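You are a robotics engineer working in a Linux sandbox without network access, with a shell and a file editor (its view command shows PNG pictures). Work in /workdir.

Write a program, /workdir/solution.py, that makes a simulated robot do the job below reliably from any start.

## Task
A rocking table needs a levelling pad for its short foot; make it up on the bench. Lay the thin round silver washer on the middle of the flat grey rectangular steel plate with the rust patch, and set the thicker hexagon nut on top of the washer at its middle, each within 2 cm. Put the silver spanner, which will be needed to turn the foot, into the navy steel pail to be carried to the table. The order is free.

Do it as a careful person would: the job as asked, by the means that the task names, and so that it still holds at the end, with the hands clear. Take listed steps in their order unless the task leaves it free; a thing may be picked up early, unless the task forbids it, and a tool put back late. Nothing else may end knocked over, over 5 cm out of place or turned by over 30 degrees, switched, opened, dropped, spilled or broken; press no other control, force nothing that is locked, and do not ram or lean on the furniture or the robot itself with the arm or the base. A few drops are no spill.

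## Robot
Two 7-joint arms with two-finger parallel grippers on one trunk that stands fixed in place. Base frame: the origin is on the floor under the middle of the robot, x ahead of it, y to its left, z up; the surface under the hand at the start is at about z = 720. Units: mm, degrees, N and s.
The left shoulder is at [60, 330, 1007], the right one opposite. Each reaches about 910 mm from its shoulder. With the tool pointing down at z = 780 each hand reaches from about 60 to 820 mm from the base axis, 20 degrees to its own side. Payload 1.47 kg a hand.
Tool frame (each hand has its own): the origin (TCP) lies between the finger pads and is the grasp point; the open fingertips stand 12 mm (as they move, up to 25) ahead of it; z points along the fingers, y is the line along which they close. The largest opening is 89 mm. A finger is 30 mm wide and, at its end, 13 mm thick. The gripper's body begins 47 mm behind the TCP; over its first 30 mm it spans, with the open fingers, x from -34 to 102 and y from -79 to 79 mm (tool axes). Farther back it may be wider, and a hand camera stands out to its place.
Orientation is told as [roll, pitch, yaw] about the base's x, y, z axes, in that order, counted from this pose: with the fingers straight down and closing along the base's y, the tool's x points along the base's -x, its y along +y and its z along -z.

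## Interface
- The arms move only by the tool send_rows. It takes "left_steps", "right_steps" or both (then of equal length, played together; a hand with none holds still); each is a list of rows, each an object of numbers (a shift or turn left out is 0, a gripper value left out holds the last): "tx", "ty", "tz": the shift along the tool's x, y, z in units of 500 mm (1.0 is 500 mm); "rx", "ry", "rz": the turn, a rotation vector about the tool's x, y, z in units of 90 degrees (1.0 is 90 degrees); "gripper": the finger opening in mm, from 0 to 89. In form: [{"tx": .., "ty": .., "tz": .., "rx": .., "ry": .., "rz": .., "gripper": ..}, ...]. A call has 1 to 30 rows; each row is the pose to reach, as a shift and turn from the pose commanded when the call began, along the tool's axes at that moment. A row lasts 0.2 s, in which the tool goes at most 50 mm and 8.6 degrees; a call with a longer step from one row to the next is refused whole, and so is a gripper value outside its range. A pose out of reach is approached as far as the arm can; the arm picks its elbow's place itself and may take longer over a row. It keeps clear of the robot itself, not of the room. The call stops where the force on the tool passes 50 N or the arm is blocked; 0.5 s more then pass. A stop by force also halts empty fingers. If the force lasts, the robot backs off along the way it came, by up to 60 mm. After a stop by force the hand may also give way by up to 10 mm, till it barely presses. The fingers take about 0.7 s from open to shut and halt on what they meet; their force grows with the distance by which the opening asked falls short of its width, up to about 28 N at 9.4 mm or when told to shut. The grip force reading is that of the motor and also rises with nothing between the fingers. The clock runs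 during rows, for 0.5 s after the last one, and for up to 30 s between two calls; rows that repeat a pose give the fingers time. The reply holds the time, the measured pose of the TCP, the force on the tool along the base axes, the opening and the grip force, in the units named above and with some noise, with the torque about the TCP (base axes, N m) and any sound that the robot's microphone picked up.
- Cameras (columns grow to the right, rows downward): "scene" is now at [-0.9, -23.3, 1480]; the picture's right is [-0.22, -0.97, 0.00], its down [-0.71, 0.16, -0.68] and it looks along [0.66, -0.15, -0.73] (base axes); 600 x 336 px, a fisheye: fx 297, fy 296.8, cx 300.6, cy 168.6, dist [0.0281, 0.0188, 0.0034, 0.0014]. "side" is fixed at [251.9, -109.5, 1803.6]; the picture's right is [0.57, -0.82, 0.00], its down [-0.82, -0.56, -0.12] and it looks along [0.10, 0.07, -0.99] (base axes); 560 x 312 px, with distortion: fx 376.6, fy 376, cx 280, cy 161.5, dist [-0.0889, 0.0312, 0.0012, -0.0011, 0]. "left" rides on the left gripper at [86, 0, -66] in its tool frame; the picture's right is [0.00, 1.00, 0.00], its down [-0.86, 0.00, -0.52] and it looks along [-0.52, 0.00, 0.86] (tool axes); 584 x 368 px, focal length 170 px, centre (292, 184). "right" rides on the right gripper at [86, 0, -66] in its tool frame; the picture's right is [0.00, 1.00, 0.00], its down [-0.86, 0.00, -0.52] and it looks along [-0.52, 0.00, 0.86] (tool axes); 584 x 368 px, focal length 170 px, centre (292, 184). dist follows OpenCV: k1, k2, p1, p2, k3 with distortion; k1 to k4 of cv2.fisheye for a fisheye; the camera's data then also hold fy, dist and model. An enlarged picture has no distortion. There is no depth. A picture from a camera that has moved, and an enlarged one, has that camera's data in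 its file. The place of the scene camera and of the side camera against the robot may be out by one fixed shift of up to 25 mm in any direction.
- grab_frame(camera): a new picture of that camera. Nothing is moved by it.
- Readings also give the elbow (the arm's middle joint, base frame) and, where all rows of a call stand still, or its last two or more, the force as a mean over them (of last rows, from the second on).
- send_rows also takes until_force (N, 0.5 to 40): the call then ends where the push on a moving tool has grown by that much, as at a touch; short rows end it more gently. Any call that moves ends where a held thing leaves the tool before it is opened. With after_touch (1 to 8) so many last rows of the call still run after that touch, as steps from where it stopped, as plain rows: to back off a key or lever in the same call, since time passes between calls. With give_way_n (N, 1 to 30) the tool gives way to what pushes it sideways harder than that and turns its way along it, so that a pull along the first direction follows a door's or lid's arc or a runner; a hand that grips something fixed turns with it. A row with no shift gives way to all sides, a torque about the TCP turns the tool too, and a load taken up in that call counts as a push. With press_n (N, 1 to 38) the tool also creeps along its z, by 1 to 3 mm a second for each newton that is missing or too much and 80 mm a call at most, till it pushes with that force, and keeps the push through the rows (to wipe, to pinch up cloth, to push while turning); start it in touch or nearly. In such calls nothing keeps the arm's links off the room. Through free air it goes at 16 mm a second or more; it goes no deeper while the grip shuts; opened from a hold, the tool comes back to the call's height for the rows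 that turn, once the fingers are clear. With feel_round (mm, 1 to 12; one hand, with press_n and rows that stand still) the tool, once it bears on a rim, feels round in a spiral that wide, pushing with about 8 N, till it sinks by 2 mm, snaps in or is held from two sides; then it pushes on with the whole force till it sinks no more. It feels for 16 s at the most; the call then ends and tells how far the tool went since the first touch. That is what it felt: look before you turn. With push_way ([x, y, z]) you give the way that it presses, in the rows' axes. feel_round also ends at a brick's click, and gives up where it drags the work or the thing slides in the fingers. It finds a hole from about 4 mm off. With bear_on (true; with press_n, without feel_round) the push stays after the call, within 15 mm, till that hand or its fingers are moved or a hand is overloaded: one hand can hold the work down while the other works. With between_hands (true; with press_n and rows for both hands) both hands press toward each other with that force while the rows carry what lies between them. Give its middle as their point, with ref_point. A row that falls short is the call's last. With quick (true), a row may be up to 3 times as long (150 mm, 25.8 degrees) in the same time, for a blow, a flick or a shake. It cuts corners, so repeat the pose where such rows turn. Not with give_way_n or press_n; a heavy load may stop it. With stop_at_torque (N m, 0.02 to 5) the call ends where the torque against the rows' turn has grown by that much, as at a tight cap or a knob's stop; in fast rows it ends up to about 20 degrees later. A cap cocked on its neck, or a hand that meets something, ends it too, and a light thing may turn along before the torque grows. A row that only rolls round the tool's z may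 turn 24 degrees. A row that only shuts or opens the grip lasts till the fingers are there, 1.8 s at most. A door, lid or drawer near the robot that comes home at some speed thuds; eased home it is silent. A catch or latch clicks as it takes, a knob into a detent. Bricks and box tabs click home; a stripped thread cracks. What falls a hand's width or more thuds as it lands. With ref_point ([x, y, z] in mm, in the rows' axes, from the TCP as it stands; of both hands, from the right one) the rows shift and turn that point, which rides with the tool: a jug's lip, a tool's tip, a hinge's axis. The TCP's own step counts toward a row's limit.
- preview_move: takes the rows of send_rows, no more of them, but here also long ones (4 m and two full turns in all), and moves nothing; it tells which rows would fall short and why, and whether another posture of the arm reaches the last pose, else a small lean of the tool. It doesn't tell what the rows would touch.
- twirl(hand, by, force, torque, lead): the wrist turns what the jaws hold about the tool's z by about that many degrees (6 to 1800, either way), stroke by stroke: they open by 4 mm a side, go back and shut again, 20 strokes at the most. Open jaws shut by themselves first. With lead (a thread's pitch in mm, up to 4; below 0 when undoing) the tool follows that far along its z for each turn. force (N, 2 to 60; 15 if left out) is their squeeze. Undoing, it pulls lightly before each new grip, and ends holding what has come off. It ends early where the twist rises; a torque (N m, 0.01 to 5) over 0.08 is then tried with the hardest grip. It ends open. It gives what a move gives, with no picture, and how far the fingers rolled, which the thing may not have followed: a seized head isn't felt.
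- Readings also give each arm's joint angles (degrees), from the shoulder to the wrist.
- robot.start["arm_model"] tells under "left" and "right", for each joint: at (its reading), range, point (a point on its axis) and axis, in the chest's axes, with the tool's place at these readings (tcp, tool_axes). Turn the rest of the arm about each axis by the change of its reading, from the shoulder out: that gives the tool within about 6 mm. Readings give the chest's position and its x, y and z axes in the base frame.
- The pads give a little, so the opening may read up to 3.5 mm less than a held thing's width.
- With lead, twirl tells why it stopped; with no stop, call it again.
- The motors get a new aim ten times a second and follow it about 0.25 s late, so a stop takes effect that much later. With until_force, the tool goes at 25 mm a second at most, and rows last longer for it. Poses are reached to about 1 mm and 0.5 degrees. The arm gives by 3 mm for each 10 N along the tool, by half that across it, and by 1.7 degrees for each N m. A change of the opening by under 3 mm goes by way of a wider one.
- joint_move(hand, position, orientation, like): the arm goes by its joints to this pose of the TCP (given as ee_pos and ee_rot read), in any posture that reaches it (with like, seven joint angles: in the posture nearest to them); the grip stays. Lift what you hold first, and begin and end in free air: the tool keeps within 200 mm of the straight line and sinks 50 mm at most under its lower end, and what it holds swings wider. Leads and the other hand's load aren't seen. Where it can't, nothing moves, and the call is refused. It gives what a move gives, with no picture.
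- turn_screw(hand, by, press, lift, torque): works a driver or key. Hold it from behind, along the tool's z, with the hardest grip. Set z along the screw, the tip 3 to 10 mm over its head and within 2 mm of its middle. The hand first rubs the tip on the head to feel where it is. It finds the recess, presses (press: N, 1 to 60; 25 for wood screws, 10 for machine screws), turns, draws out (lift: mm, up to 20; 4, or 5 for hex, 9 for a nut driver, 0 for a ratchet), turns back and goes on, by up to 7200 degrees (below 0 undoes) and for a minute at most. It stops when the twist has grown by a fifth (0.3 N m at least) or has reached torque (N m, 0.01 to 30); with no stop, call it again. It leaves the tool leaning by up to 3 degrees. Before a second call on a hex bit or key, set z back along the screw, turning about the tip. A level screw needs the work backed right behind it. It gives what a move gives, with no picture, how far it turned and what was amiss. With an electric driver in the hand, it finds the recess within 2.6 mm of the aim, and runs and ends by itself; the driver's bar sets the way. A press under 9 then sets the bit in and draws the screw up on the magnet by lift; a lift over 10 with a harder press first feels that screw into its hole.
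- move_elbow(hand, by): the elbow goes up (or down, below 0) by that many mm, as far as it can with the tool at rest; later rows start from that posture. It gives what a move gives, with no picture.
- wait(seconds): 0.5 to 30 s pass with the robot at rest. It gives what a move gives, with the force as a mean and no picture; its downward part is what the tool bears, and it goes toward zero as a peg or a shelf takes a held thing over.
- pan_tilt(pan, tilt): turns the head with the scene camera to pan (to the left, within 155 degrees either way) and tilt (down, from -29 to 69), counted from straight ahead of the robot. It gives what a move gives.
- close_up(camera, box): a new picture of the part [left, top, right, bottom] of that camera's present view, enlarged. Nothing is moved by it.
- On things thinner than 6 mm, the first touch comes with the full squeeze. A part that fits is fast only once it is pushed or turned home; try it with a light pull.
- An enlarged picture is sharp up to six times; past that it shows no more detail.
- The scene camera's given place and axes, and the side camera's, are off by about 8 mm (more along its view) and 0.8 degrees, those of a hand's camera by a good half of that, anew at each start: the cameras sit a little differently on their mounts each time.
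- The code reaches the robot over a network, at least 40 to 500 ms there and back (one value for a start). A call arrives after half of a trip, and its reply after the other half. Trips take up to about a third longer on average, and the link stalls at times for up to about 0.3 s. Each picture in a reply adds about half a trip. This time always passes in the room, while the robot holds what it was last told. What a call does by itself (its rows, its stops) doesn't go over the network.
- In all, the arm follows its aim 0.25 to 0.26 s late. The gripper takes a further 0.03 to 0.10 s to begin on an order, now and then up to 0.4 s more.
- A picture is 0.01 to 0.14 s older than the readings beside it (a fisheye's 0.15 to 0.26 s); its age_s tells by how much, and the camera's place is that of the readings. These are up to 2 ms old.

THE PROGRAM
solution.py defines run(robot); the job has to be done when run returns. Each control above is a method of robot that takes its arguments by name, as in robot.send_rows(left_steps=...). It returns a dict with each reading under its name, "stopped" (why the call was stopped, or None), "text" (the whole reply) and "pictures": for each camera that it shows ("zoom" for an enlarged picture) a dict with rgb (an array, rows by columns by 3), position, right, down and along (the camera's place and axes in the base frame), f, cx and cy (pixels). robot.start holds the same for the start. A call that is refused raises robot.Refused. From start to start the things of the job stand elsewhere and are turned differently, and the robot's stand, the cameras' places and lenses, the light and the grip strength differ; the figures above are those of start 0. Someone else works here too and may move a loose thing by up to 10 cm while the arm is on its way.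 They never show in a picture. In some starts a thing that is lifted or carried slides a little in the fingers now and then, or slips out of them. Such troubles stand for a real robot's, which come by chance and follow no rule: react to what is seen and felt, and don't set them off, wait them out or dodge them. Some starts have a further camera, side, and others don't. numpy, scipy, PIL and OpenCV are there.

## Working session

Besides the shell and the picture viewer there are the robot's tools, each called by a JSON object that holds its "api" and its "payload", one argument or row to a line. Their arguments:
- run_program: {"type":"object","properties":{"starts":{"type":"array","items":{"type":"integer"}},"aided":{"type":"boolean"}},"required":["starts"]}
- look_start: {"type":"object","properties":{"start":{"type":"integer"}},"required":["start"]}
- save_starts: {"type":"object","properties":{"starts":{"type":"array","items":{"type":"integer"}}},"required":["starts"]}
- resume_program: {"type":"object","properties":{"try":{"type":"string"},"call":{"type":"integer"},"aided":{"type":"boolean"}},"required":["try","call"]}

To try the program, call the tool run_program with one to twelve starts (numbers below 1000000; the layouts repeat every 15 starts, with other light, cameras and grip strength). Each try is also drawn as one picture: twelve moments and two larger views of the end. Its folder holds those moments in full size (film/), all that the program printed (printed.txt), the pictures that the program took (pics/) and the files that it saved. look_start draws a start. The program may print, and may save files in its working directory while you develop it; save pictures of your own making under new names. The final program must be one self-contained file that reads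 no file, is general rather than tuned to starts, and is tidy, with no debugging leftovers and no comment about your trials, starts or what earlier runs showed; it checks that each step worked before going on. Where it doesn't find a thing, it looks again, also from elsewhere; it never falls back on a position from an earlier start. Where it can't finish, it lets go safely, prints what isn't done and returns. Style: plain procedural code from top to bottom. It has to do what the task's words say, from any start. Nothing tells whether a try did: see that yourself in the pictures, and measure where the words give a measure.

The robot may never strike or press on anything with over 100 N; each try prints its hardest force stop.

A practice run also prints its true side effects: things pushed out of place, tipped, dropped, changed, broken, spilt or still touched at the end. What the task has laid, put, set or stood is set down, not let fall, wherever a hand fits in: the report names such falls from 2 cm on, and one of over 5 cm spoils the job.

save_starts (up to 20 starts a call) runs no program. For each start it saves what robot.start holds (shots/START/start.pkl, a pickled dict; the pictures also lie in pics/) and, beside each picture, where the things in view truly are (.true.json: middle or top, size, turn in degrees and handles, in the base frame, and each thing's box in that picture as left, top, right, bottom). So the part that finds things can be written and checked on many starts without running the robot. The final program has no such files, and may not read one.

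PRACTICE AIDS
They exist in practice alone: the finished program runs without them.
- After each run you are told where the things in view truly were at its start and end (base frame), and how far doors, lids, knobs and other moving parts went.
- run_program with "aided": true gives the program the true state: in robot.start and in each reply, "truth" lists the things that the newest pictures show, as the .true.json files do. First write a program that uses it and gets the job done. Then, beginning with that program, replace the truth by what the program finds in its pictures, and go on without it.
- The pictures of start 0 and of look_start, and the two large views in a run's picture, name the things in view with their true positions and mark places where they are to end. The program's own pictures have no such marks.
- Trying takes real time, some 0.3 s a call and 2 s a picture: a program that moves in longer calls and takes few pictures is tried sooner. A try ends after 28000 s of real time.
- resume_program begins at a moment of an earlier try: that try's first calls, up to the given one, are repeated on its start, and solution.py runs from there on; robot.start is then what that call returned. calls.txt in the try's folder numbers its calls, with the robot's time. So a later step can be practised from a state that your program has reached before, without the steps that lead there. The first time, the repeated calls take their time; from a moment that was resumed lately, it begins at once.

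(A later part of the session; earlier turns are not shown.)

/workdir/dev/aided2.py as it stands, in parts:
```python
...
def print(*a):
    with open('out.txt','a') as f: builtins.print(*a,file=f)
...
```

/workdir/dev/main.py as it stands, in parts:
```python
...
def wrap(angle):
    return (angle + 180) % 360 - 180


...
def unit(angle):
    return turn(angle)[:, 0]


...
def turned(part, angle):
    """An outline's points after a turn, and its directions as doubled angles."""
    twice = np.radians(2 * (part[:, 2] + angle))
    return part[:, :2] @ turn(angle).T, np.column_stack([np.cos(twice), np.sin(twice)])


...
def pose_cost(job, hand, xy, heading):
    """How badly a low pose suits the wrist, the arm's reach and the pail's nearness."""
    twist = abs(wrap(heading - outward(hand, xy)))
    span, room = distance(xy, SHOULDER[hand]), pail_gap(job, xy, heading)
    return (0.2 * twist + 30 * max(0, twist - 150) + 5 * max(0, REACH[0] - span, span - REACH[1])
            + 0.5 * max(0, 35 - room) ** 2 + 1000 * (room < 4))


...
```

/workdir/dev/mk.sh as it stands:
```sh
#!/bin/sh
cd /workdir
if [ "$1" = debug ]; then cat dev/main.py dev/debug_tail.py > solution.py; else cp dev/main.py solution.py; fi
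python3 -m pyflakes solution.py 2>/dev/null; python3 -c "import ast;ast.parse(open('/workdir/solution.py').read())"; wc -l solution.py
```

```bash
cd /workdir; sed -n 330,660p dev/main.py
```

```text
    xy = np.asarray(xy, float)
    wrist = outward(hand, here) + SIDE[hand] * job["reading"][hand + "_joint angles"][6]
    first = np.array([*here, height, wrist + wrap(facing - wrist)])
    last = np.array([*xy, z, first[3]])
    if heading is not None:
        last[3] += wrap(heading - facing)
        if abs(last[3] - outward(hand, xy)) > 185:
            last[3] = outward(hand, xy) + wrap(heading - outward(hand, xy))
    count = max(1, distance(first[:3], last[:3]) / step, abs(last[3] - first[3]) / 7.5)
    return np.linspace(first, last, int(np.ceil(count)) + 1)[1:]


def send(job, hand, rows, **options):
    job["reading"] = job["robot"].send_rows(**{hand + "_steps": rows}, **options)
    return not job["reading"]["stopped"]


def follow(job, hand, poses, opening=None, **options):
    """Go through the poses; False if the arm was stopped on the way."""
    for first in range(0, len(poses), 22):
        position, axes = pose_in(job["reading"], hand)
        rows = []
        for x, y, z, heading in poses[first:first + 22]:
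            c, s = unit(heading)
            wanted = np.array([[c, s, 0], [s, -c, 0], [0, 0, -1]])
            shift = axes.T @ ([x, y, z] - position) / 500
            twist = Rotation.from_matrix(axes.T @ wanted).as_rotvec(degrees=True) / 90
            rows.append(dict(zip(("tx", "ty", "tz", "rx", "ry", "rz"), map(float, [*shift, *twist]))))
            if opening is not None:
                rows[-1]["gripper"] = opening
        if not send(job, hand, rows, **options):
            return False
    return True


def move(job, hand, xy, z, heading=None, opening=None, step=35):
    for _ in range(2):
        done = follow(job, hand, way_to(job, hand, xy, z, heading, step), opening)
        require(done, f"the {hand} hand {job['reading']['stopped']}")
        here, height, _ = stance(job, hand)
        if distance([*here, height], [*xy, z]) < 7:
            return
    raise RuntimeError(f"the {hand} hand fell short of its aim")


def rise(job, hand, z=TRAVEL):
    here, height, _ = stance(job, hand)
    if height < z - 5:
        move(job, hand, here, z, step=20)


def park(job, hand):
    if distance(stance(job, hand)[0], PARKING[hand]) > 10:
        rise(job, hand)
        move(job, hand, PARKING[hand], HIGH, outward(hand, PARKING[hand]))


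def fly(job, hand, xy, z, heading, opening=None):
    """Go to a pose at or above travel height, with the other hand out of the way."""
    park(job, "right" if hand == "left" else "left")
    rise(job, hand)
    move(job, hand, xy, z, heading, opening)


def feel_down(job, hand, xy, z, force=3.0):
    """Sink till a touch, slowly near the expected height z; gives how far above z it ended."""
    free = True
    if stance(job, hand)[1] > z + 13:
        free = follow(job, hand, way_to(job, hand, xy, z + 10, None, 8), until_force=force + 1)
    if free:
        follow(job, hand, way_to(job, hand, xy, z - 7, None, 1.8), until_force=force)
    return stance(job, hand)[1] - z


def tip_ahead(opening):
    """How far the fingertips stand ahead of the TCP; they swing on links 50 mm long."""
    return np.sqrt(50 ** 2 - (opening / 2 - 10.5) ** 2) - 24.6


def holds(job, hand, name):
    least, most = GRIP[name]["held"]
    return least < job["reading"][hand + "_width"] < most and job["reading"][hand + "_finger_force"] > 3


def let_go(job, hand):
    opening = min(89.0, job["reading"][hand + "_width"] + 11)
    send(job, hand, [{"gripper": opening}] * 3)
    job["load"] = None
    here, height, _ = stance(job, hand)
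    move(job, hand, here, height + 25, step=8)


# ---------------------------------------------------------------- room to work in

def gap(job, name, points):
    """Distance of points from a thing's ground plan, below zero inside it."""
    if name not in job["places"]:
        return np.full(np.shape(points)[:-1], np.inf)
    xy, angle = job["places"][name]
    beyond = np.abs((points - xy) @ turn(angle)) - PLAN[name][:2]
    return (np.linalg.norm(np.maximum(beyond, 0), axis=-1)
            + np.minimum(beyond.max(axis=-1), 0) - PLAN[name][2])


def pail_gap(job, xy, heading):
    return gap(job, "pail", xy + HAND_PLAN @ turn(heading).T).min()


def supports(job, name, xy):
    """What a thing at this place rests on, apart from the bench, with the thicknesses."""
    pad = {"plate": PLATE_THICKNESS, "washer": WASHER_THICKNESS}
    below = {"washer": {"plate": PLATE_THICKNESS}, "spanner": {"pail": PAIL_FLOOR},
             "nut": pad, "standing nut": pad}.get(name, {})
    return {other: thickness for other, thickness in below.items() if gap(job, other, xy) < 0}


def floor_under(job, name, xy):
    return BENCH + sum(supports(job, name, xy).values())


def hand_for(*places):
    """The hand that best reaches all these places."""
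    return min(SIDE, key=lambda hand: max(distance(xy, SHOULDER[hand]) for xy in places))


def pose_cost(job, hand, xy, heading):
    """How badly a low pose suits the wrist, the arm's reach and the pail's nearness."""
    twist = abs(wrap(heading - outward(hand, xy)))
    span, room = distance(xy, SHOULDER[hand]), pail_gap(job, xy, heading)
    return (0.2 * twist + 30 * max(0, twist - 150) + 5 * max(0, REACH[0] - span, span - REACH[1])
            + 0.5 * max(0, 35 - room) ** 2 + 1000 * (room < 4))


def missed_grips(job, name, xy):
    """The headings from which a thing at this place has been reached for in vain."""
    return [heading for other, place, heading in job["missed"]
            if other == name and distance(place, xy) < 8]


def plan_grip(job, hand, name):
    """TCP place and heading for gripping a thing, with the fingers clear of its neighbours."""
    xy, angle = job["places"][name]
    grip = GRIP[name]
    across = np.linspace(grip["held"][0] / 2, grip["opening"] / 2 + 8, 4)
    tips = np.array([(x, side * y) for x in (-15, -7, 0, 7, 15) for y in across for side in (1, -1)])
    neighbours = [other for other in PLAN if other != name and other not in supports(job, name, xy)]
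    plans = []
    for heading in angle + np.arange(0, 360, grip["every"]):
        for ahead in grip["ahead"]:
            spot = xy - ahead * unit(heading)
            room = min(gap(job, other, spot + tips @ turn(heading).T).min() for other in neighbours)
            repeats = sum(abs(wrap(2 * (tried - heading))) < 50 for tried in missed_grips(job, name, xy))
            cost = (pose_cost(job, hand, spot, heading) + 40 * max(0, 3 - room)
                    + 3 * abs(ahead - grip["ahead"][0]) + 40 * repeats)
            plans.append((cost, spot, heading))
    return min(plans, key=lambda plan: plan[0])[1:]


def go_low(job, hand, xy, z, heading, opening=None):
    """Go to a pose near the bench: straight if the pail leaves room, else over its rim."""
    require(pail_gap(job, xy, heading) > 2, "the pail leaves no room for the hand")
    require(distance(xy, SHOULDER[hand]) > 187, f"the {hand} arm cannot fold so far")
    way = way_to(job, hand, xy, z, heading, 10)
    gaps = [pail_gap(job, pose[:2], pose[3]) if pose[2] < TRAVEL - 10 else np.inf for pose in way]
    if min(gaps) < min(20, gaps[0] - 2, gaps[-1] - 2):
        fly(job, hand, xy, TRAVEL, heading, opening)
    move(job, hand, xy, z, heading, opening, step=25)


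# ---------------------------------------------------------------- looking

def enlarged(job, hand, box):
    picture = job["robot"].close_up(camera=hand, box=[int(edge) for edge in box])["pictures"]["zoom"]
    return corrected(picture, job["mounts"][hand])


def view_of(job, hand, xy, z, radius):
    """An enlarged picture of a level disc, as far as the hand's camera sees it."""
    start = job["robot"].start
    view = corrected(start["pictures"][hand], job["mounts"][hand])
    (was, was_axes), (now, now_axes) = pose_in(start, hand), pose_in(job["reading"], hand)
    since = now_axes @ was_axes.T
    view.update(eye=now + since @ (view["eye"] - was), frame=since @ view["frame"])
    size = np.array(view["rgb"].shape[1::-1])
    pixels = np.clip(to_pixel(view, arc(*xy, radius), z), 0, size)
    half = size / 2 * np.clip((np.ptp(pixels, axis=0) / size).max(), 1 / 6, 1)
    middle = np.clip((pixels.min(axis=0) + pixels.max(axis=0)) / 2, half, size - half)
    return enlarged(job, hand, [*(middle - half), *(middle + half)])


def look(job, hand, name, xy, radius, floor, least="weak", heading=0):
    """Place and angle of a shape within a radius of xy, or None."""
    z = floor + SHAPE[name]["top"]
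    view = view_of(job, hand, xy, z, radius + extent(name) + 3)
    score, place, angle = best_match(view, name, xy, radius, z, heading)
    if name == "plate" and not rusty(view, place, z):
        return None
    return (place, angle) if score >= SHAPE[name][least] else None


def rusty(view, xy, z):
    shade, _ = top_view(view, xy - 32, xy + 32, z, 1.0)
    redness = cv2.GaussianBlur(shade[..., 0] - shade[..., 2], (0, 0), 1.5)
    return np.percentile(redness, 95) - np.percentile(redness, 15) > 0.08


def track(job, hand, name, xy, least="weak"):
    """Look for a thing at about xy and note its place."""
    found = look(job, hand, name, xy, 14, floor_under(job, name, xy), least)
    if found:
        job["places"][name] = found
    return found


def seen_from_above(job, hand, name, xy, z):
    """Bring a hand's camera over xy; True if the thing is plainly there."""
    heading = outward(hand, xy)
    span = np.clip(distance(xy, SHOULDER[hand]) - 45, *REACH)
    x, y = SHOULDER[hand] + span * unit(heading)
    fly(job, hand, (np.clip(x, 230, 670), y), z, heading, 36)
    return bool(track(job, hand, name, xy, "weak" if supports(job, name, xy) else "sure"))


def likely_places(job, hand, name, view, low, high):
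    """Where something in a wide view still resembles the thing at a closer look."""
    z = BENCH + SHAPE[name]["top"]
    corners = to_plane(view, np.array([(0, 0), (0, 1), (1, 0), (1, 1)]) * view["rgb"].shape[1::-1], z)
    low = np.max([low, corners.min(axis=0), WORK_AREA[0]], axis=0)
    high = np.min([high, corners.max(axis=0), WORK_AREA[1]], axis=0)
    if (high <= low).any():
        return []
    looks = [look(job, hand, name, xy, 14, floor_under(job, name, xy))
             for score, xy, _ in rough_matches(view, name, low, high, z) if score > 0.25]
    return [found[0] for found in looks if found]


def search(job, name, hand):
    """Search the whole bench for a thing, from one lookout after another."""
    other = "right" if hand == "left" else "left"
    boxes = [(0, 0, 584, 368)] + [(left, top, left + 222, top + 140)
                                  for top in (0, 95) for left in (181, 40, 322)]
    dismissed = []
    for x, y, heading in ((480, 130, 0), (340, 300, -130), (620, 250, 20), (330, 0, 0)):
        for searcher in (hand, other):
            for box in boxes:
                fly(job, searcher, (x, y * SIDE[searcher]), 1050, heading * SIDE[searcher], 89)
                for xy in likely_places(job, searcher, name, enlarged(job, searcher, box), *WORK_AREA):
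                    if any(distance(xy, old) < 15 for old in dismissed):
                        continue
                    if seen_from_above(job, hand_for(xy), name, xy, HIGH):
                        return
                    dismissed.append(xy)
    raise LookupError(f"the {name} is nowhere to be seen")


def locate(job, name, hand):
    """Where a thing was last seen, after a search if it has not been."""
    if name not in job["places"]:
        search(job, name, hand)
    return job["places"][name][0]


def seen_near(job, hand, name, xy):
    """True if a thing is seen from above at xy or a little way from it."""
    z = HIGH if name == "pail" else TRAVEL
    if seen_from_above(job, hand, name, xy, z):
        return True
    view = view_of(job, hand, xy, BENCH + SHAPE[name]["top"], 125 + extent(name))
    return any(seen_from_above(job, hand, name, nearby, z)
               for nearby in likely_places(job, hand, name, view, xy - 125, xy + 125))


def find(job, name, hand):
    """Get a thing's present place from above; it may have been moved since it was last seen."""
    for _ in range(3):
        if seen_near(job, hand, name, locate(job, name, hand)):
            return job["places"][name][0]
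        del job["places"][name]
    raise RuntimeError(f"the {name} is not found again from above")


def measure_mount(job, hand, middle):
    """How a hand's camera sits on its mount, from three views of the bench about a middle."""
    side, pictures = SIDE[hand], []
    for (dx, dy), z, heading in (((0, 0), 1000, 180), ((-20, 70), 950, -100), ((0, -50), 960, -10)):
        fly(job, hand, middle + (dx, dy * side), z, heading * side, 89)
        pictures.append(job["robot"].close_up(camera=hand, box=[117, 5, 467, 225])["pictures"]["zoom"])
    mount, agreeing = fit_mount(pictures, middle)
    require(agreeing >= 60, f"the {hand} camera's views of the bench do not agree")
    return mount


# ---------------------------------------------------------------- handling

def between_fingers(job, hand, name, ahead, floor):
    """How far ahead of the TCP a thing's middle lies, or None if it is not seen there."""
    here, _, heading = stance(job, hand)
    seen = look(job, hand, "held " + name, here + ahead * unit(heading), 12, floor, heading=heading)
    if not seen:
        return None
    ahead, aside = (seen[0] - here) @ turn(heading)
    return ahead if abs(aside) < 6 else None


def slide_spanner(job, hand, hub, nearest):
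    """Slide the spanner away from a hub under the fingertips, which keep `nearest` from the hub."""
    xy, angle = job["places"]["spanner"]
    shaft = xy + np.outer(np.linspace(-75, 75, 21), unit(angle))
    point = min(shaft, key=lambda at: distance(at, xy) + 20 * max(0, nearest - 10 - distance(at, hub)))
    away = bearing(hub, point)
    start = hub + max(distance(point, hub), nearest) * unit(away)
    end = start + 50 * unit(away)
    heading = min(away + np.arange(0, 360, 10),
                  key=lambda way: pose_cost(job, hand, start, way) + pose_cost(job, hand, end, way))
    z = BENCH + SHAPE["spanner"]["top"] + tip_ahead(4)
    go_low(job, hand, start, z + HOVER, heading, 4)
    require(abs(feel_down(job, hand, start, z)) < 7, "the fingertips did not meet the spanner")
    follow(job, hand, way_to(job, hand, end, stance(job, hand)[1], heading, 4), press_n=7)
    job["places"]["spanner"] = (xy + end - start, angle)


def reach_round(job, hand, name, spot, heading):
    """Stand the open fingers round a thing and tell how far ahead it lies; None if it has moved.

    Close views are shaded and cut short, so they are overruled for a thing
    that is seen from above at the same place again and again.
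    """
    xy = job["places"][name][0]
    opening, floor = GRIP[name]["opening"], floor_under(job, name, xy)
    z, planned = floor + tip_ahead(opening), (xy - spot) @ unit(heading)
    settled = len(missed_grips(job, name, xy)) >= 2
```

```bash
cd /workdir; sed -n 660,960p dev/main.py
```

```text
    settled = len(missed_grips(job, name, xy)) >= 2
    go_low(job, hand, spot, z + HOVER, heading, opening)
    job["missed"].append((name, xy, heading))
    seen = track(job, hand, name, xy, "faint")
    if seen and distance(seen[0], xy) < 4:
        spot = spot + seen[0] - xy
    elif not settled:
        return None
    above = feel_down(job, hand, spot, z)
    ahead = between_fingers(job, hand, name, planned, floor)
    if ahead is None or abs(ahead - planned) > 6:
        if not settled:
            return None
        ahead = planned
    require(above < 8, f"the fingers met something beside the {name}")
    return ahead


def approach(job, name, goal):
    """Get the fingers of a hand that also reaches the goal round a thing, making room if need be."""
    for _ in range(5):
        hand = hand_for(job["places"][name][0], goal)
        if hand != hand_for(find(job, name, hand), goal):
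            continue
        spot, heading = plan_grip(job, hand, name)
        if name == "spanner" and pail_gap(job, spot, heading) < 10:
            slide_spanner(job, hand, job["places"]["pail"][0], 158)
        elif name == "spanner" and distance(spot, SHOULDER[hand]) < REACH[0]:
            slide_spanner(job, hand, SHOULDER[hand], 202)
        else:
            ahead = reach_round(job, hand, name, spot, heading)
            if ahead is not None:
                return hand, ahead
    raise RuntimeError(f"the fingers do not get round the {name}")


def pick(job, name, goal):
    """Grip a thing and lift it a little; gives the hand that holds it."""
    hand, ahead = approach(job, name, goal)
    grip, xy = GRIP[name], job["places"][name][0]
    floor = floor_under(job, name, xy)
    press = grip["press"] - supports(job, name, xy).get("washer", 0)
    if stance(job, hand)[1] > floor + tip_ahead(grip["opening"]) + 3:
        press = max(press, 0)
    openings = [grip["opening"]] * 2 + list(grip["closing"]) + [grip["closing"][-1]] * 3
    send(job, hand, [{"tz": press / 500, "gripper": opening} for opening in openings])
    here, height, heading = stance(job, hand)
    job["load"] = dict(name=name, hand=hand, ahead=ahead, origin=(here, height, heading),
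                       hang=height - floor)
    require(holds(job, hand, name), f"the fingers did not get hold of the {name}")
    move(job, hand, here, height + grip["lift"], step=8)
    require(holds(job, hand, name), f"the {name} slipped out on lifting")
    job["missed"].pop()
    return hand


def measure_load(job):
    """How far ahead of the TCP the held thing's middle is now; it may have slid."""
    load = job["load"]
    hand, name = load["hand"], load["name"]
    require(holds(job, hand, name), f"the {name} slipped out")
    ahead = between_fingers(job, hand, name, load["ahead"], stance(job, hand)[1] - load["hang"])
    if ahead is not None:
        load["ahead"] = ahead
    return load["ahead"]


def check_base(job, hand, base):
    """The exact place of what the load is to go onto or into."""
    xy = job["places"][base][0]
    seen = track(job, hand, base, xy)
    require(seen and distance(seen[0], xy) < 8, f"the {base} is no longer in its place")
    return seen[0]


def carry_over(job, xy):
    """Bring the held part a little short of xy, where the camera sees past it."""
    load = job["load"]
    hand = load["hand"]
    _, height, facing = stance(job, hand)
    heading = min(facing + np.arange(0, 360, 10),
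                  key=lambda way: max(pose_cost(job, hand, xy - short * unit(way), way) for short in (0, 30))
                  + 0.3 * abs(wrap(way - facing)))
    go_low(job, hand, xy - 30 * unit(heading), height, heading)


def set_down(job, xy):
    """Lower the held part till it touches, with its middle at xy, and let go."""
    load = job["load"]
    hand, name = load["hand"], load["name"]
    heading, z = stance(job, hand)[2], floor_under(job, name, xy) + load["hang"]
    spot = xy - measure_load(job) * unit(heading)
    move(job, hand, spot, z + 8, heading, step=15)
    above = feel_down(job, hand, spot, z, force=2.5)
    require(holds(job, hand, name), f"the {name} slipped out")
    require(above < 7, f"something is in the way of the {name}")
    job["places"][name] = (xy, 0.0)
    let_go(job, hand)


def stack(job, name, base):
    """Set the washer on the plate, or the nut on the washer."""
    hand = pick(job, name, job["places"][base][0])
    carry_over(job, job["places"][base][0])
    set_down(job, check_base(job, hand, base))


def set_nut_aside(job):
    """Take the nut off the plate, to a free place on the robot's side of it."""
    middle = job["places"]["plate"][0]
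    spots = arc(*middle, 105, 120, 240, 13)
    room = np.min([gap(job, name, spots) - (50 if name == "pail" else 0) for name in PLAN], axis=0)
    xy = spots[np.argmax(np.minimum(room, 40) - np.maximum(0, 330 - spots[:, 0]))]
    pick(job, "nut", xy)
    carry_over(job, xy)
    set_down(job, xy)


def stow_spanner(job):
    """Lay the spanner flat on the pail's floor, with the hand inside the pail."""
    xy = job["places"]["pail"][0]
    hand = pick(job, "spanner", xy)
    heading, z = outward(hand, xy), BENCH + PAIL_FLOOR + job["load"]["hang"]
    spot = xy - measure_load(job) * unit(heading)
    for _ in range(3):
        rise(job, hand, HIGH)
        move(job, hand, spot, HIGH, heading)
        xy, ahead = check_base(job, hand, "pail"), measure_load(job)
        require(22 < ahead < 38, "the spanner has slid too far for the hand to fit into the pail")
        spot = xy - ahead * unit(heading)
        move(job, hand, spot, TRAVEL - 15, heading, step=20)
        above = feel_down(job, hand, spot, z)
        if 4 < above < 35 and holds(job, hand, "spanner"):
            above = feel_down(job, hand, spot, z, force=7)
        require(holds(job, hand, "spanner"), "the spanner slipped out")
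        if above < 12:
            job["places"]["spanner"] = (xy, heading)
            let_go(job, hand)
            return
    raise RuntimeError("the spanner does not go down into the pail")


# ---------------------------------------------------------------- after a mishap

def put_back(job):
    """Set down what is still held where it came from, or note where it was lost."""
    load = job["load"]
    hand, name = load["hand"], load["name"]
    xy, z, heading = load["origin"]
    here, _, facing = stance(job, hand)
    if not holds(job, hand, name):
        job["places"][name] = (here + load["ahead"] * unit(facing), facing)
    else:
        clear = HIGH if name == "spanner" else TRAVEL
        rise(job, hand, clear)
        move(job, hand, xy, clear, heading)
        move(job, hand, xy, z + HOVER, heading, step=20)
        feel_down(job, hand, xy, z)
    let_go(job, hand)


def tip_over(job, hand, xy, angle):
    """Tip a standing nut back toward the plate it rolled off, by a rising push of the shut fingers."""
    ahead = min(unit(angle + 90), unit(angle - 90), key=lambda way: gap(job, "plate", xy + 12 * way))
    start, z = xy - 25 * ahead, floor_under(job, "nut", xy) + tip_ahead(4)
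    heading = min(angle + np.arange(0, 360, 90), key=lambda way: pose_cost(job, hand, start, way))
    go_low(job, hand, start, z + HOVER, heading, 4)
    free = follow(job, hand, way_to(job, hand, start, z + 4, heading, 8), until_force=3)
    require(free, "the fingers met something beside the nut")
    move(job, hand, xy - 8 * ahead, z + 17, step=5)
    job["places"]["nut"] = (xy + 12 * ahead, angle)


def lay_nut_flat(job):
    """See that the nut lies flat; a fall may have left it standing on its edge."""
    for _ in range(3):
        xy = locate(job, "nut", "left")
        hand = hand_for(xy, job["places"]["plate"][0])
        if seen_near(job, hand, "nut", xy) or not seen_near(job, hand, "standing nut", xy):
            return
        tip_over(job, hand, *job["places"].pop("standing nut"))


def back_off(job):
    if job["load"]:
        put_back(job)
    for hand in SIDE:
        park(job, hand)


def untangle(job):
    """Bring arms that no longer follow their rows back to a plain posture, by their joints."""
    for hand in SIDE:
        here, height, _ = stance(job, hand)
        if height < TRAVEL - 10 and distance(here, SHOULDER[hand]) < REACH[0] + 15:
            move(job, hand, here + 30 * unit(outward(hand, here)), height + 15, step=10)
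            rise(job, hand)
        if stance(job, hand)[1] > TRAVEL - 10:
            job["reading"] = job["robot"].joint_move(
                hand=hand, position=[*PARKING[hand], HIGH], orientation=[0, 0, 180], like=PLAIN_POSTURE)
    back_off(job)


def get_clear(job, reason=None):
    """End with both hands empty and parked."""
    if reason:
        print(f"At {job['reading']['time']:.0f} s: {reason}.")
    for remedy in (back_off, back_off, untangle):
        try:
            return remedy(job)
        except (RuntimeError, job["robot"].Refused) as trouble:
            print(f"While getting clear: {trouble}.")


# ---------------------------------------------------------------- checking

def spanner_to_stow(job):
    """The spanner, unless it is seen to lie in the pail; then None."""
    hand = hand_for(locate(job, "pail", "right"))
    pail = find(job, "pail", hand)
    inside = look(job, hand, "spanner", pail, 30, BENCH + PAIL_FLOOR)
    if not inside:
        return "spanner"
    job["places"]["spanner"] = inside
    return None


def part_to_stack(job):
    """The part of the pad that is not yet in its place, or None."""
    hand = hand_for(locate(job, "plate", "left"))
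    middle = find(job, "plate", hand)
    top = BENCH + PLATE_THICKNESS
    nut = look(job, hand, "nut hole", middle, 22, top + WASHER_THICKNESS)
    washer = look(job, hand, "washer rim" if nut else "washer", middle, 16, top)
    for name, seen in (("washer", washer), ("nut", nut)):
        if seen:
            job["places"][name] = seen
    if not washer or distance(washer[0], middle) > (15 if nut else 7):
        return "washer"
    if not nut or distance(nut[0], washer[0]) > 5:
        return "nut"
    print(f"The washer is {distance(washer[0], middle):.0f} mm off the plate's middle, "
          f"the nut {distance(nut[0], washer[0]):.0f} mm off the washer's.")
    return None


# ---------------------------------------------------------------- the job

def put_in_place(job, name):
    if name == "spanner":
        locate(job, "spanner", "right")
        stow_spanner(job)
    elif name == "nut":
        lay_nut_flat(job)
        stack(job, "nut", "washer")
    elif distance(locate(job, "nut", "left"), job["places"]["plate"][0]) < 35:
        set_nut_aside(job)
    else:
        locate(job, "washer", "left")
        stack(job, "washer", "plate")


def work(job, misplaced, tries):
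    """Look what is out of place and move it, till a look shows that all is right."""
    for tries_left in range(tries, -1, -1):
        try:
            name = misplaced(job)
            if name is None:
                return True
            if tries_left:
                put_in_place(job, name)
        except (RuntimeError, LookupError, job["robot"].Refused) as trouble:
            get_clear(job, trouble)
            if isinstance(trouble, LookupError):
                break
    return False


def calibrate(job, hand):
    for x, y in ((400.0, 150.0), (430.0, 200.0), (450.0, 100.0)):
        try:
            job["mounts"][hand] = measure_mount(job, hand, np.array([x, y * SIDE[hand]]))
            return
        except (RuntimeError, job["robot"].Refused) as trouble:
            get_clear(job, trouble)


def run(robot):
    job = dict(robot=robot, reading=robot.start, places={}, load=None, missed=[],
               mounts={hand: np.zeros(6) for hand in SIDE})
    calibrate(job, "left")
    calibrate(job, "right")
    stowed = work(job, spanner_to_stow, 8)
    stacked = work(job, part_to_stack, 12)
    get_clear(job)
    print("The spanner is in the pail." if stowed else "Not done: the spanner is not in the pail.")
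    print("The pad is made up." if stacked else "Not done: washer and nut are not stacked on the plate.")
```

```bash
cd /workdir; awk 'length>106{print FILENAME": "FNR": "length}' dev/main.py; python3 - <<'E'
import ast,collections
src=open('/workdir/dev/main.py').read();t=ast.parse(src)
uses=collections.Counter(n.id for n in ast.walk(t) if isinstance(n,ast.Name) and isinstance(n.ctx,ast.Load))
for n in t.body:
    if isinstance(n,ast.FunctionDef):
        if not uses[n.name]: print('unused fn',n.name)
        st={x.id for x in ast.walk(n) if isinstance(x,ast.Name) and isinstance(x.ctx,ast.Store)}|{a.arg for a in n.args.args}
        ld={x.id for x in ast.walk(n) if isinstance(x,ast.Name) and isinstance(x.ctx,ast.Load)}
        if st-ld-{'_'}: print(n.name,st-ld-{'_'})
    elif isinstance(n,ast.Assign):
        for x in ast.walk(n.targets[0]):
            if isinstance(x,ast.Name) and not uses[x.id]: print('unused',x.id)
E
grep -n -i -E "trial|start [0-9]|debug|earlier|open\(" dev/main.py; dev/mk.sh; md5sum solution.py dev/main.py; ls runs | tail -3
```

```text
dev/main.py: 741: 109
unused fn run
241:            places, trials = fit[1] + step * shifts, []
242:            for trial in fit[2] + twists * np.degrees(step / size):
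245:                    points, ways = turned(part * [1, face, face], trial)
250:                trials.append((score.max(), places[score.argmax()], trial))
251:            fit = max(trials, key=lambda found: found[0])
956 solution.py
8a0e07aa856d5e3cd2cc5106021edce8  solution.py
8a0e07aa856d5e3cd2cc5106021edce8  dev/main.py
034_start3
034_start5
034_start9
```

```bash
cd /workdir; python3 - <<'E'
p='/workdir/dev/main.py';s=open(p).read()
old='''    heading = min(facing + np.arange(0, 360, 10),
                  key=lambda way: max(pose_cost(job, hand, xy - short * unit(way), way) for short in (0, 30))
                  + 0.3 * abs(wrap(way - facing)))
'''
new='''    heading = min(facing + np.arange(0, 360, 10),
                  key=lambda way: 0.3 * abs(wrap(way - facing))
                  + max(pose_cost(job, hand, xy - short * unit(way), way) for short in (0, 30)))
'''
assert old in s; s=s.replace(old,new)
old='''            places, trials = fit[1] + step * shifts, []
            for trial in fit[2] + twists * np.degrees(step / size):
                scores = []
                for part in shape["parts"]:
                    points, ways = turned(part * [1, face, face], trial)
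'''
new='''            places, candidates = fit[1] + step * shifts, []
            for twisted in fit[2] + twists * np.degrees(step / size):
                scores = []
                for part in shape["parts"]:
                    points, ways = turned(part * [1, face, face], twisted)
'''
assert old in s; s=s.replace(old,new)
old='''                trials.append((score.max(), places[score.argmax()], trial))
            fit = max(trials, key=lambda found: found[0])
'''
new='''                candidates.append((score.max(), places[score.argmax()], twisted))
            fit = max(candidates, key=lambda found: found[0])
'''
assert old in s; s=s.replace(old,new)
open(p,'w').write(s)
E
awk 'length>106{print FILENAME": "FNR": "length}' dev/main.py; dev/mk.sh; md5sum solution.py; cp dev/main.py dev/main_v4.py
```

```text
956 solution.py
f51ea06f628bf1ab7b7b3395878d412c  solution.py
```

{"api": "run_program", "payload": {
  "starts": [300,301,302,303,304,305,306,307,308,309,310,311]
}}

```text
start 300: the program ran to its end; ended at 284 s after 139 calls; force stops 0; side effects: none; picture: runs/035_start300/film.png
truly, at the start (base frame, mm): washer middle [351.0, 204.0, 721.0], turned 10.0 degrees; steel hanger plate middle [388.0, 15.0, 722.0], turned -35.0 degrees; nut middle [278.0, 15.0, 724.0], turned 176.0 degrees; spanner middle [302.0, -127.0, 724.0], turned 8.0 degrees; navy steel pail middle [620.0, -181.0, 795.0], turned -7.0 degrees
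truly, at the end (base frame, mm): washer middle [388.0, 14.0, 726.0], turned 10.0 degrees; steel hanger plate middle [388.0, 15.0, 722.0], turned -35.0 degrees; nut middle [388.0, 13.0, 732.0], turned 175.0 degrees; spanner middle [621.0, -181.0, 728.0], turned 16.0 degrees; navy steel pail middle [620.0, -181.0, 795.0], turned -7.0 degrees
The washer is 1 mm off the plate's middle, the nut 1 mm off the washer's.
The spanner is in the pail.
The pad is made up.

start 301: the program ran to its end; ended at 291 s after 199 calls; force stops 0; side effects: none; picture: runs/035_start301/film.png
truly, at the start (base frame, mm): washer middle [399.0, 180.0, 721.0], turned -7.0 degrees; steel hanger plate middle [475.0, 127.0, 722.0], turned -118.0 degrees; nut middle [339.0, -17.0, 724.0], turned 22.0 degrees; spanner middle [385.0, -204.0, 724.0], turned -79.0 degrees; navy steel pail middle [659.0, -185.0, 795.0], turned -72.0 degrees
truly, at the end (base frame, mm): washer middle [476.0, 126.0, 726.0], turned -15.0 degrees; steel hanger plate middle [475.0, 127.0, 722.0], turned -118.0 degrees; nut middle [476.0, 126.0, 732.0], turned 22.0 degrees; spanner middle [659.0, -185.0, 728.0], turned 15.0 degrees; navy steel pail middle [659.0, -185.0, 795.0], turned -72.0 degrees
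At 200 s: the left hand stopped in row 3 (left hand): the held thing left the tool; the commanded pose is now the measured one.
At 227 s: the washer slipped out.
The washer is 1 mm off the plate's middle, the nut 1 mm off the washer's.
The spanner is in the pail.
The pad is made up.

start 302: the program ran to its end; ended at 300 s after 158 calls; force stops 0; side effects: none; picture: runs/035_start302/film.png
truly, at the start (base frame, mm): washer middle [401.0, 227.0, 721.0], turned 73.0 degrees; steel hanger plate middle [479.0, 123.0, 722.0], turned 176.0 degrees; nut middle [368.0, 63.0, 724.0], turned 15.0 degrees; spanner middle [328.0, -261.0, 724.0], turned -11.0 degrees; navy steel pail middle [433.0, -81.0, 795.0], turned -165.0 degrees
truly, at the end (base frame, mm): washer middle [479.0, 123.0, 726.0], turned 74.0 degrees; steel hanger plate middle [479.0, 123.0, 722.0], turned 176.0 degrees; nut middle [479.0, 123.0, 732.0], turned -44.0 degrees; spanner middle [433.0, -81.0, 728.0], turned 34.0 degrees; navy steel pail middle [433.0, -81.0, 795.0], turned -165.0 degrees; chrome heat shield middle [625.0, 235.0, 728.0], turned -76.0 degrees
The washer is 0 mm off the plate's middle, the nut 1 mm off the washer's.
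The spanner is in the pail.
The pad is made up.

start 303: the program ran to its end; ended at 366 s after 177 calls; force stops 1, the hardest at 50 N; side effects: none; picture: runs/035_start303/film.png
truly, at the start (base frame, mm): washer middle [370.0, 352.0, 721.0], turned -54.0 degrees; steel hanger plate middle [437.0, 166.0, 722.0], turned -70.0 degrees; nut middle [322.0, 180.0, 724.0], turned -14.0 degrees; spanner middle [268.0, -28.0, 724.0], turned 137.0 degrees; navy steel pail middle [467.0, -165.0, 795.0], turned 2.0 degrees; chrome heat shield middle [625.0, 285.0, 728.0], turned -76.0 degrees
truly, at the end (base frame, mm): washer middle [437.0, 165.0, 726.0], turned -53.0 degrees; steel hanger plate middle [437.0, 166.0, 722.0], turned -70.0 degrees; nut middle [437.0, 165.0, 732.0], turned -14.0 degrees; spanner middle [467.0, -164.0, 728.0], turned 23.0 degrees; navy steel pail middle [467.0, -165.0, 795.0], turned 2.0 degrees; chrome heat shield middle [625.0, 285.0, 728.0], turned -76.0 degrees
At 288 s: the fingers did not get hold of the washer.
The washer is 1 mm off the plate's middle, the nut 1 mm off the washer's.
The spanner is in the pail.
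The pad is made up.

start 304: the program ran to its end; ended at 240 s after 135 calls; force stops 0; side effects: none; picture: runs/035_start304/film.png
truly, at the start (base frame, mm): washer middle [435.0, 169.0, 721.0], turned 175.0 degrees; steel hanger plate middle [539.0, 84.0, 722.0], turned 21.0 degrees; nut middle [336.0, 71.0, 724.0], turned 77.0 degrees; spanner middle [384.0, -310.0, 724.0], turned -99.0 degrees; navy steel pail middle [545.0, -163.0, 795.0], turned 80.0 degrees
truly, at the end (base frame, mm): washer middle [539.0, 83.0, 726.0], turned 175.0 degrees; steel hanger plate middle [539.0, 84.0, 722.0], turned 21.0 degrees; nut middle [541.0, 82.0, 732.0], turned 78.0 degrees; spanner middle [545.0, -161.0, 728.0], turned 20.0 degrees; navy steel pail middle [545.0, -163.0, 795.0], turned 80.0 degrees
The washer is 1 mm off the plate's middle, the nut 2 mm off the washer's.
The spanner is in the pail.
The pad is made up.

start 305: the program ran to its end; ended at 206 s after 125 calls; force stops 0; side effects: none; picture: runs/035_start305/film.png
truly, at the start (base frame, mm): washer middle [412.0, 233.0, 721.0], turned 16.0 degrees; steel hanger plate middle [466.0, 84.0, 722.0], turned -19.0 degrees; nut middle [306.0, 116.0, 724.0], turned -172.0 degrees; spanner middle [355.0, -145.0, 724.0], turned -56.0 degrees; navy steel pail middle [602.0, -156.0, 795.0], turned -20.0 degrees
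truly, at the end (base frame, mm): washer middle [468.0, 85.0, 726.0], turned 16.0 degrees; steel hanger plate middle [466.0, 84.0, 722.0], turned -19.0 degrees; nut middle [469.0, 84.0, 732.0], turned -171.0 degrees; spanner middle [601.0, -155.0, 728.0], turned 19.0 degrees; navy steel pail middle [602.0, -156.0, 795.0], turned -20.0 degrees
The washer is 2 mm off the plate's middle, the nut 1 mm off the washer's.
The spanner is in the pail.
The pad is made up.

start 306: the program ran to its end; ended at 249 s after 139 calls; force stops 0; side effects: none; picture: runs/035_start306/film.png
truly, at the start (base frame, mm): washer middle [356.0, 198.0, 721.0], turned 72.0 degrees; steel hanger plate middle [410.0, 126.0, 722.0], turned 6.0 degrees; nut middle [306.0, 32.0, 724.0], turned 53.0 degrees; spanner middle [305.0, -196.0, 724.0], turned 178.0 degrees; navy steel pail middle [602.0, -133.0, 795.0], turned -145.0 degrees
truly, at the end (base frame, mm): washer middle [410.0, 126.0, 726.0], turned 73.0 degrees; steel hanger plate middle [410.0, 126.0, 722.0], turned 6.0 degrees; nut middle [411.0, 125.0, 732.0], turned 54.0 degrees; spanner middle [602.0, -132.0, 728.0], turned 21.0 degrees; navy steel pail middle [602.0, -133.0, 795.0], turned -145.0 degrees; chrome heat shield middle [625.0, 285.0, 728.0], turned -76.0 degrees
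The washer is 1 mm off the plate's middle, the nut 1 mm off the washer's.
The spanner is in the pail.
The pad is made up.

start 307: the program ran to its end; ended at 251 s after 144 calls; force stops 0; side effects: none; picture: runs/035_start307/film.png
truly, at the start (base frame, mm): washer middle [334.0, 109.0, 721.0], turned 126.0 degrees; steel hanger plate middle [389.0, -17.0, 722.0], turned -97.0 degrees; nut middle [233.0, 56.0, 724.0], turned 122.0 degrees; spanner middle [298.0, -208.0, 724.0], turned 57.0 degrees; navy steel pail middle [616.0, -76.0, 795.0], turned 87.0 degrees
truly, at the end (base frame, mm): washer middle [390.0, -17.0, 726.0], turned 115.0 degrees; steel hanger plate middle [389.0, -17.0, 722.0], turned -97.0 degrees; nut middle [389.0, -17.0, 732.0], turned 122.0 degrees; spanner middle [616.0, -74.0, 728.0], turned 25.0 degrees; navy steel pail middle [616.0, -76.0, 795.0], turned 87.0 degrees; chrome heat shield middle [625.0, 235.0, 728.0], turned -76.0 degrees
The washer is 1 mm off the plate's middle, the nut 1 mm off the washer's.
The spanner is in the pail.
The pad is made up.

start 308: the program ran to its end; ended at 289 s after 162 calls; force stops 0; side effects: none; picture: runs/035_start308/film.png
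truly, at the start (base frame, mm): washer middle [397.0, 240.0, 721.0], turned -24.0 degrees; steel hanger plate middle [471.0, 35.0, 722.0], turned 50.0 degrees; nut middle [258.0, 90.0, 724.0], turned 105.0 degrees; spanner middle [296.0, -140.0, 724.0], turned 150.0 degrees; navy steel pail middle [644.0, -184.0, 795.0], turned -84.0 degrees
truly, at the end (base frame, mm): washer middle [471.0, 34.0, 726.0], turned -34.0 degrees; steel hanger plate middle [471.0, 35.0, 722.0], turned 50.0 degrees; nut middle [471.0, 33.0, 732.0], turned 91.0 degrees; spanner middle [645.0, -184.0, 728.0], turned 15.0 degrees; navy steel pail middle [644.0, -184.0, 795.0], turned -84.0 degrees; chrome heat shield middle [625.0, 235.0, 728.0], turned -76.0 degrees
At 95 s: the right hand stopped in row 10 (right hand): the held thing left the tool; the commanded pose is now the measured one.
The washer is 1 mm off the plate's middle, the nut 1 mm off the washer's.
The spanner is in the pail.
The pad is made up.

start 309: the program ran to its end; ended at 357 s after 205 calls; force stops 0; side effects: none; picture: runs/035_start309/film.png
truly, at the start (base frame, mm): washer middle [376.0, 130.0, 721.0], turned -64.0 degrees; steel hanger plate middle [530.0, 105.0, 722.0], turned -115.0 degrees; nut middle [345.0, 59.0, 724.0], turned 111.0 degrees; spanner middle [418.0, -26.0, 724.0], turned 169.0 degrees; navy steel pail middle [694.0, -97.0, 795.0], turned -90.0 degrees
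truly, at the end (base frame, mm): washer middle [531.0, 105.0, 726.0], turned -45.0 degrees; steel hanger plate middle [530.0, 105.0, 722.0], turned -115.0 degrees; nut middle [531.0, 103.0, 732.0], turned 110.0 degrees; spanner middle [696.0, -95.0, 728.0], turned 21.0 degrees; navy steel pail middle [694.0, -97.0, 795.0], turned -90.0 degrees
At 134 s: the right hand stopped in row 7 (right hand): the held thing left the tool; the commanded pose is now the measured one.
At 278 s: the washer slipped out.
The washer is 1 mm off the plate's middle, the nut 1 mm off the washer's.
The spanner is in the pail.
The pad is made up.

start 310: the program ran to its end; ended at 259 s after 168 calls; force stops 0; side effects: none; picture: runs/035_start310/film.png
truly, at the start (base frame, mm): washer middle [425.0, 214.0, 721.0], turned -136.0 degrees; steel hanger plate middle [559.0, 117.0, 722.0], turned 74.0 degrees; nut middle [390.0, 188.0, 724.0], turned 35.0 degrees; spanner middle [327.0, -167.0, 724.0], turned 157.0 degrees; navy steel pail middle [680.0, -208.0, 795.0], turned -101.0 degrees
truly, at the end (base frame, mm): washer middle [560.0, 115.0, 726.0], turned -136.0 degrees; steel hanger plate middle [559.0, 117.0, 722.0], turned 74.0 degrees; nut middle [560.0, 115.0, 732.0], turned 35.0 degrees; spanner middle [679.0, -208.0, 728.0], turned 12.0 degrees; navy steel pail middle [680.0, -208.0, 795.0], turned -101.0 degrees
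The washer is 2 mm off the plate's middle, the nut 0 mm off the washer's.
The spanner is in the pail.
The pad is made up.

start 311: the program ran to its end; ended at 388 s after 211 calls; force stops 0; side effects: none; picture: runs/035_start311/film.png
truly, at the start (base frame, mm): washer middle [264.0, 133.0, 721.0], turned 104.0 degrees; steel hanger plate middle [418.0, 63.0, 722.0], turned -36.0 degrees; nut middle [225.0, 6.0, 724.0], turned 102.0 degrees; spanner middle [276.0, -291.0, 724.0], turned 93.0 degrees; navy steel pail middle [473.0, -181.0, 795.0], turned 83.0 degrees
truly, at the end (base frame, mm): washer middle [417.0, 63.0, 726.0], turned 103.0 degrees; steel hanger plate middle [418.0, 63.0, 722.0], turned -36.0 degrees; nut middle [417.0, 63.0, 732.0], turned 101.0 degrees; spanner middle [471.0, -179.0, 728.0], turned 20.0 degrees; navy steel pail middle [472.0, -181.0, 795.0], turned 83.0 degrees; chrome heat shield middle [625.0, 235.0, 728.0], turned -76.0 degrees
At 172 s: the spanner does not go down into the pail.
The washer is 1 mm off the plate's middle, the nut 0 mm off the washer's.
The spanner is in the pail.
The pad is made up.
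```

```bash
cd /workdir; ls runs/035_start303; grep -n -i -B8 -A8 "force\b.*stop\|50 N\|passed" runs/035_start303/calls.txt | cut -c1-260 | head -80; head -5 runs/035_start303/calls.txt | cut -c1-300
```

```text
calls.txt
film
film.png
pics
printed.txt
solution.py
1 5.1 s send_rows
2 6.7 s send_rows
3 8.8 s send_rows
4 9.1 s close_up
5 12.2 s send_rows
```

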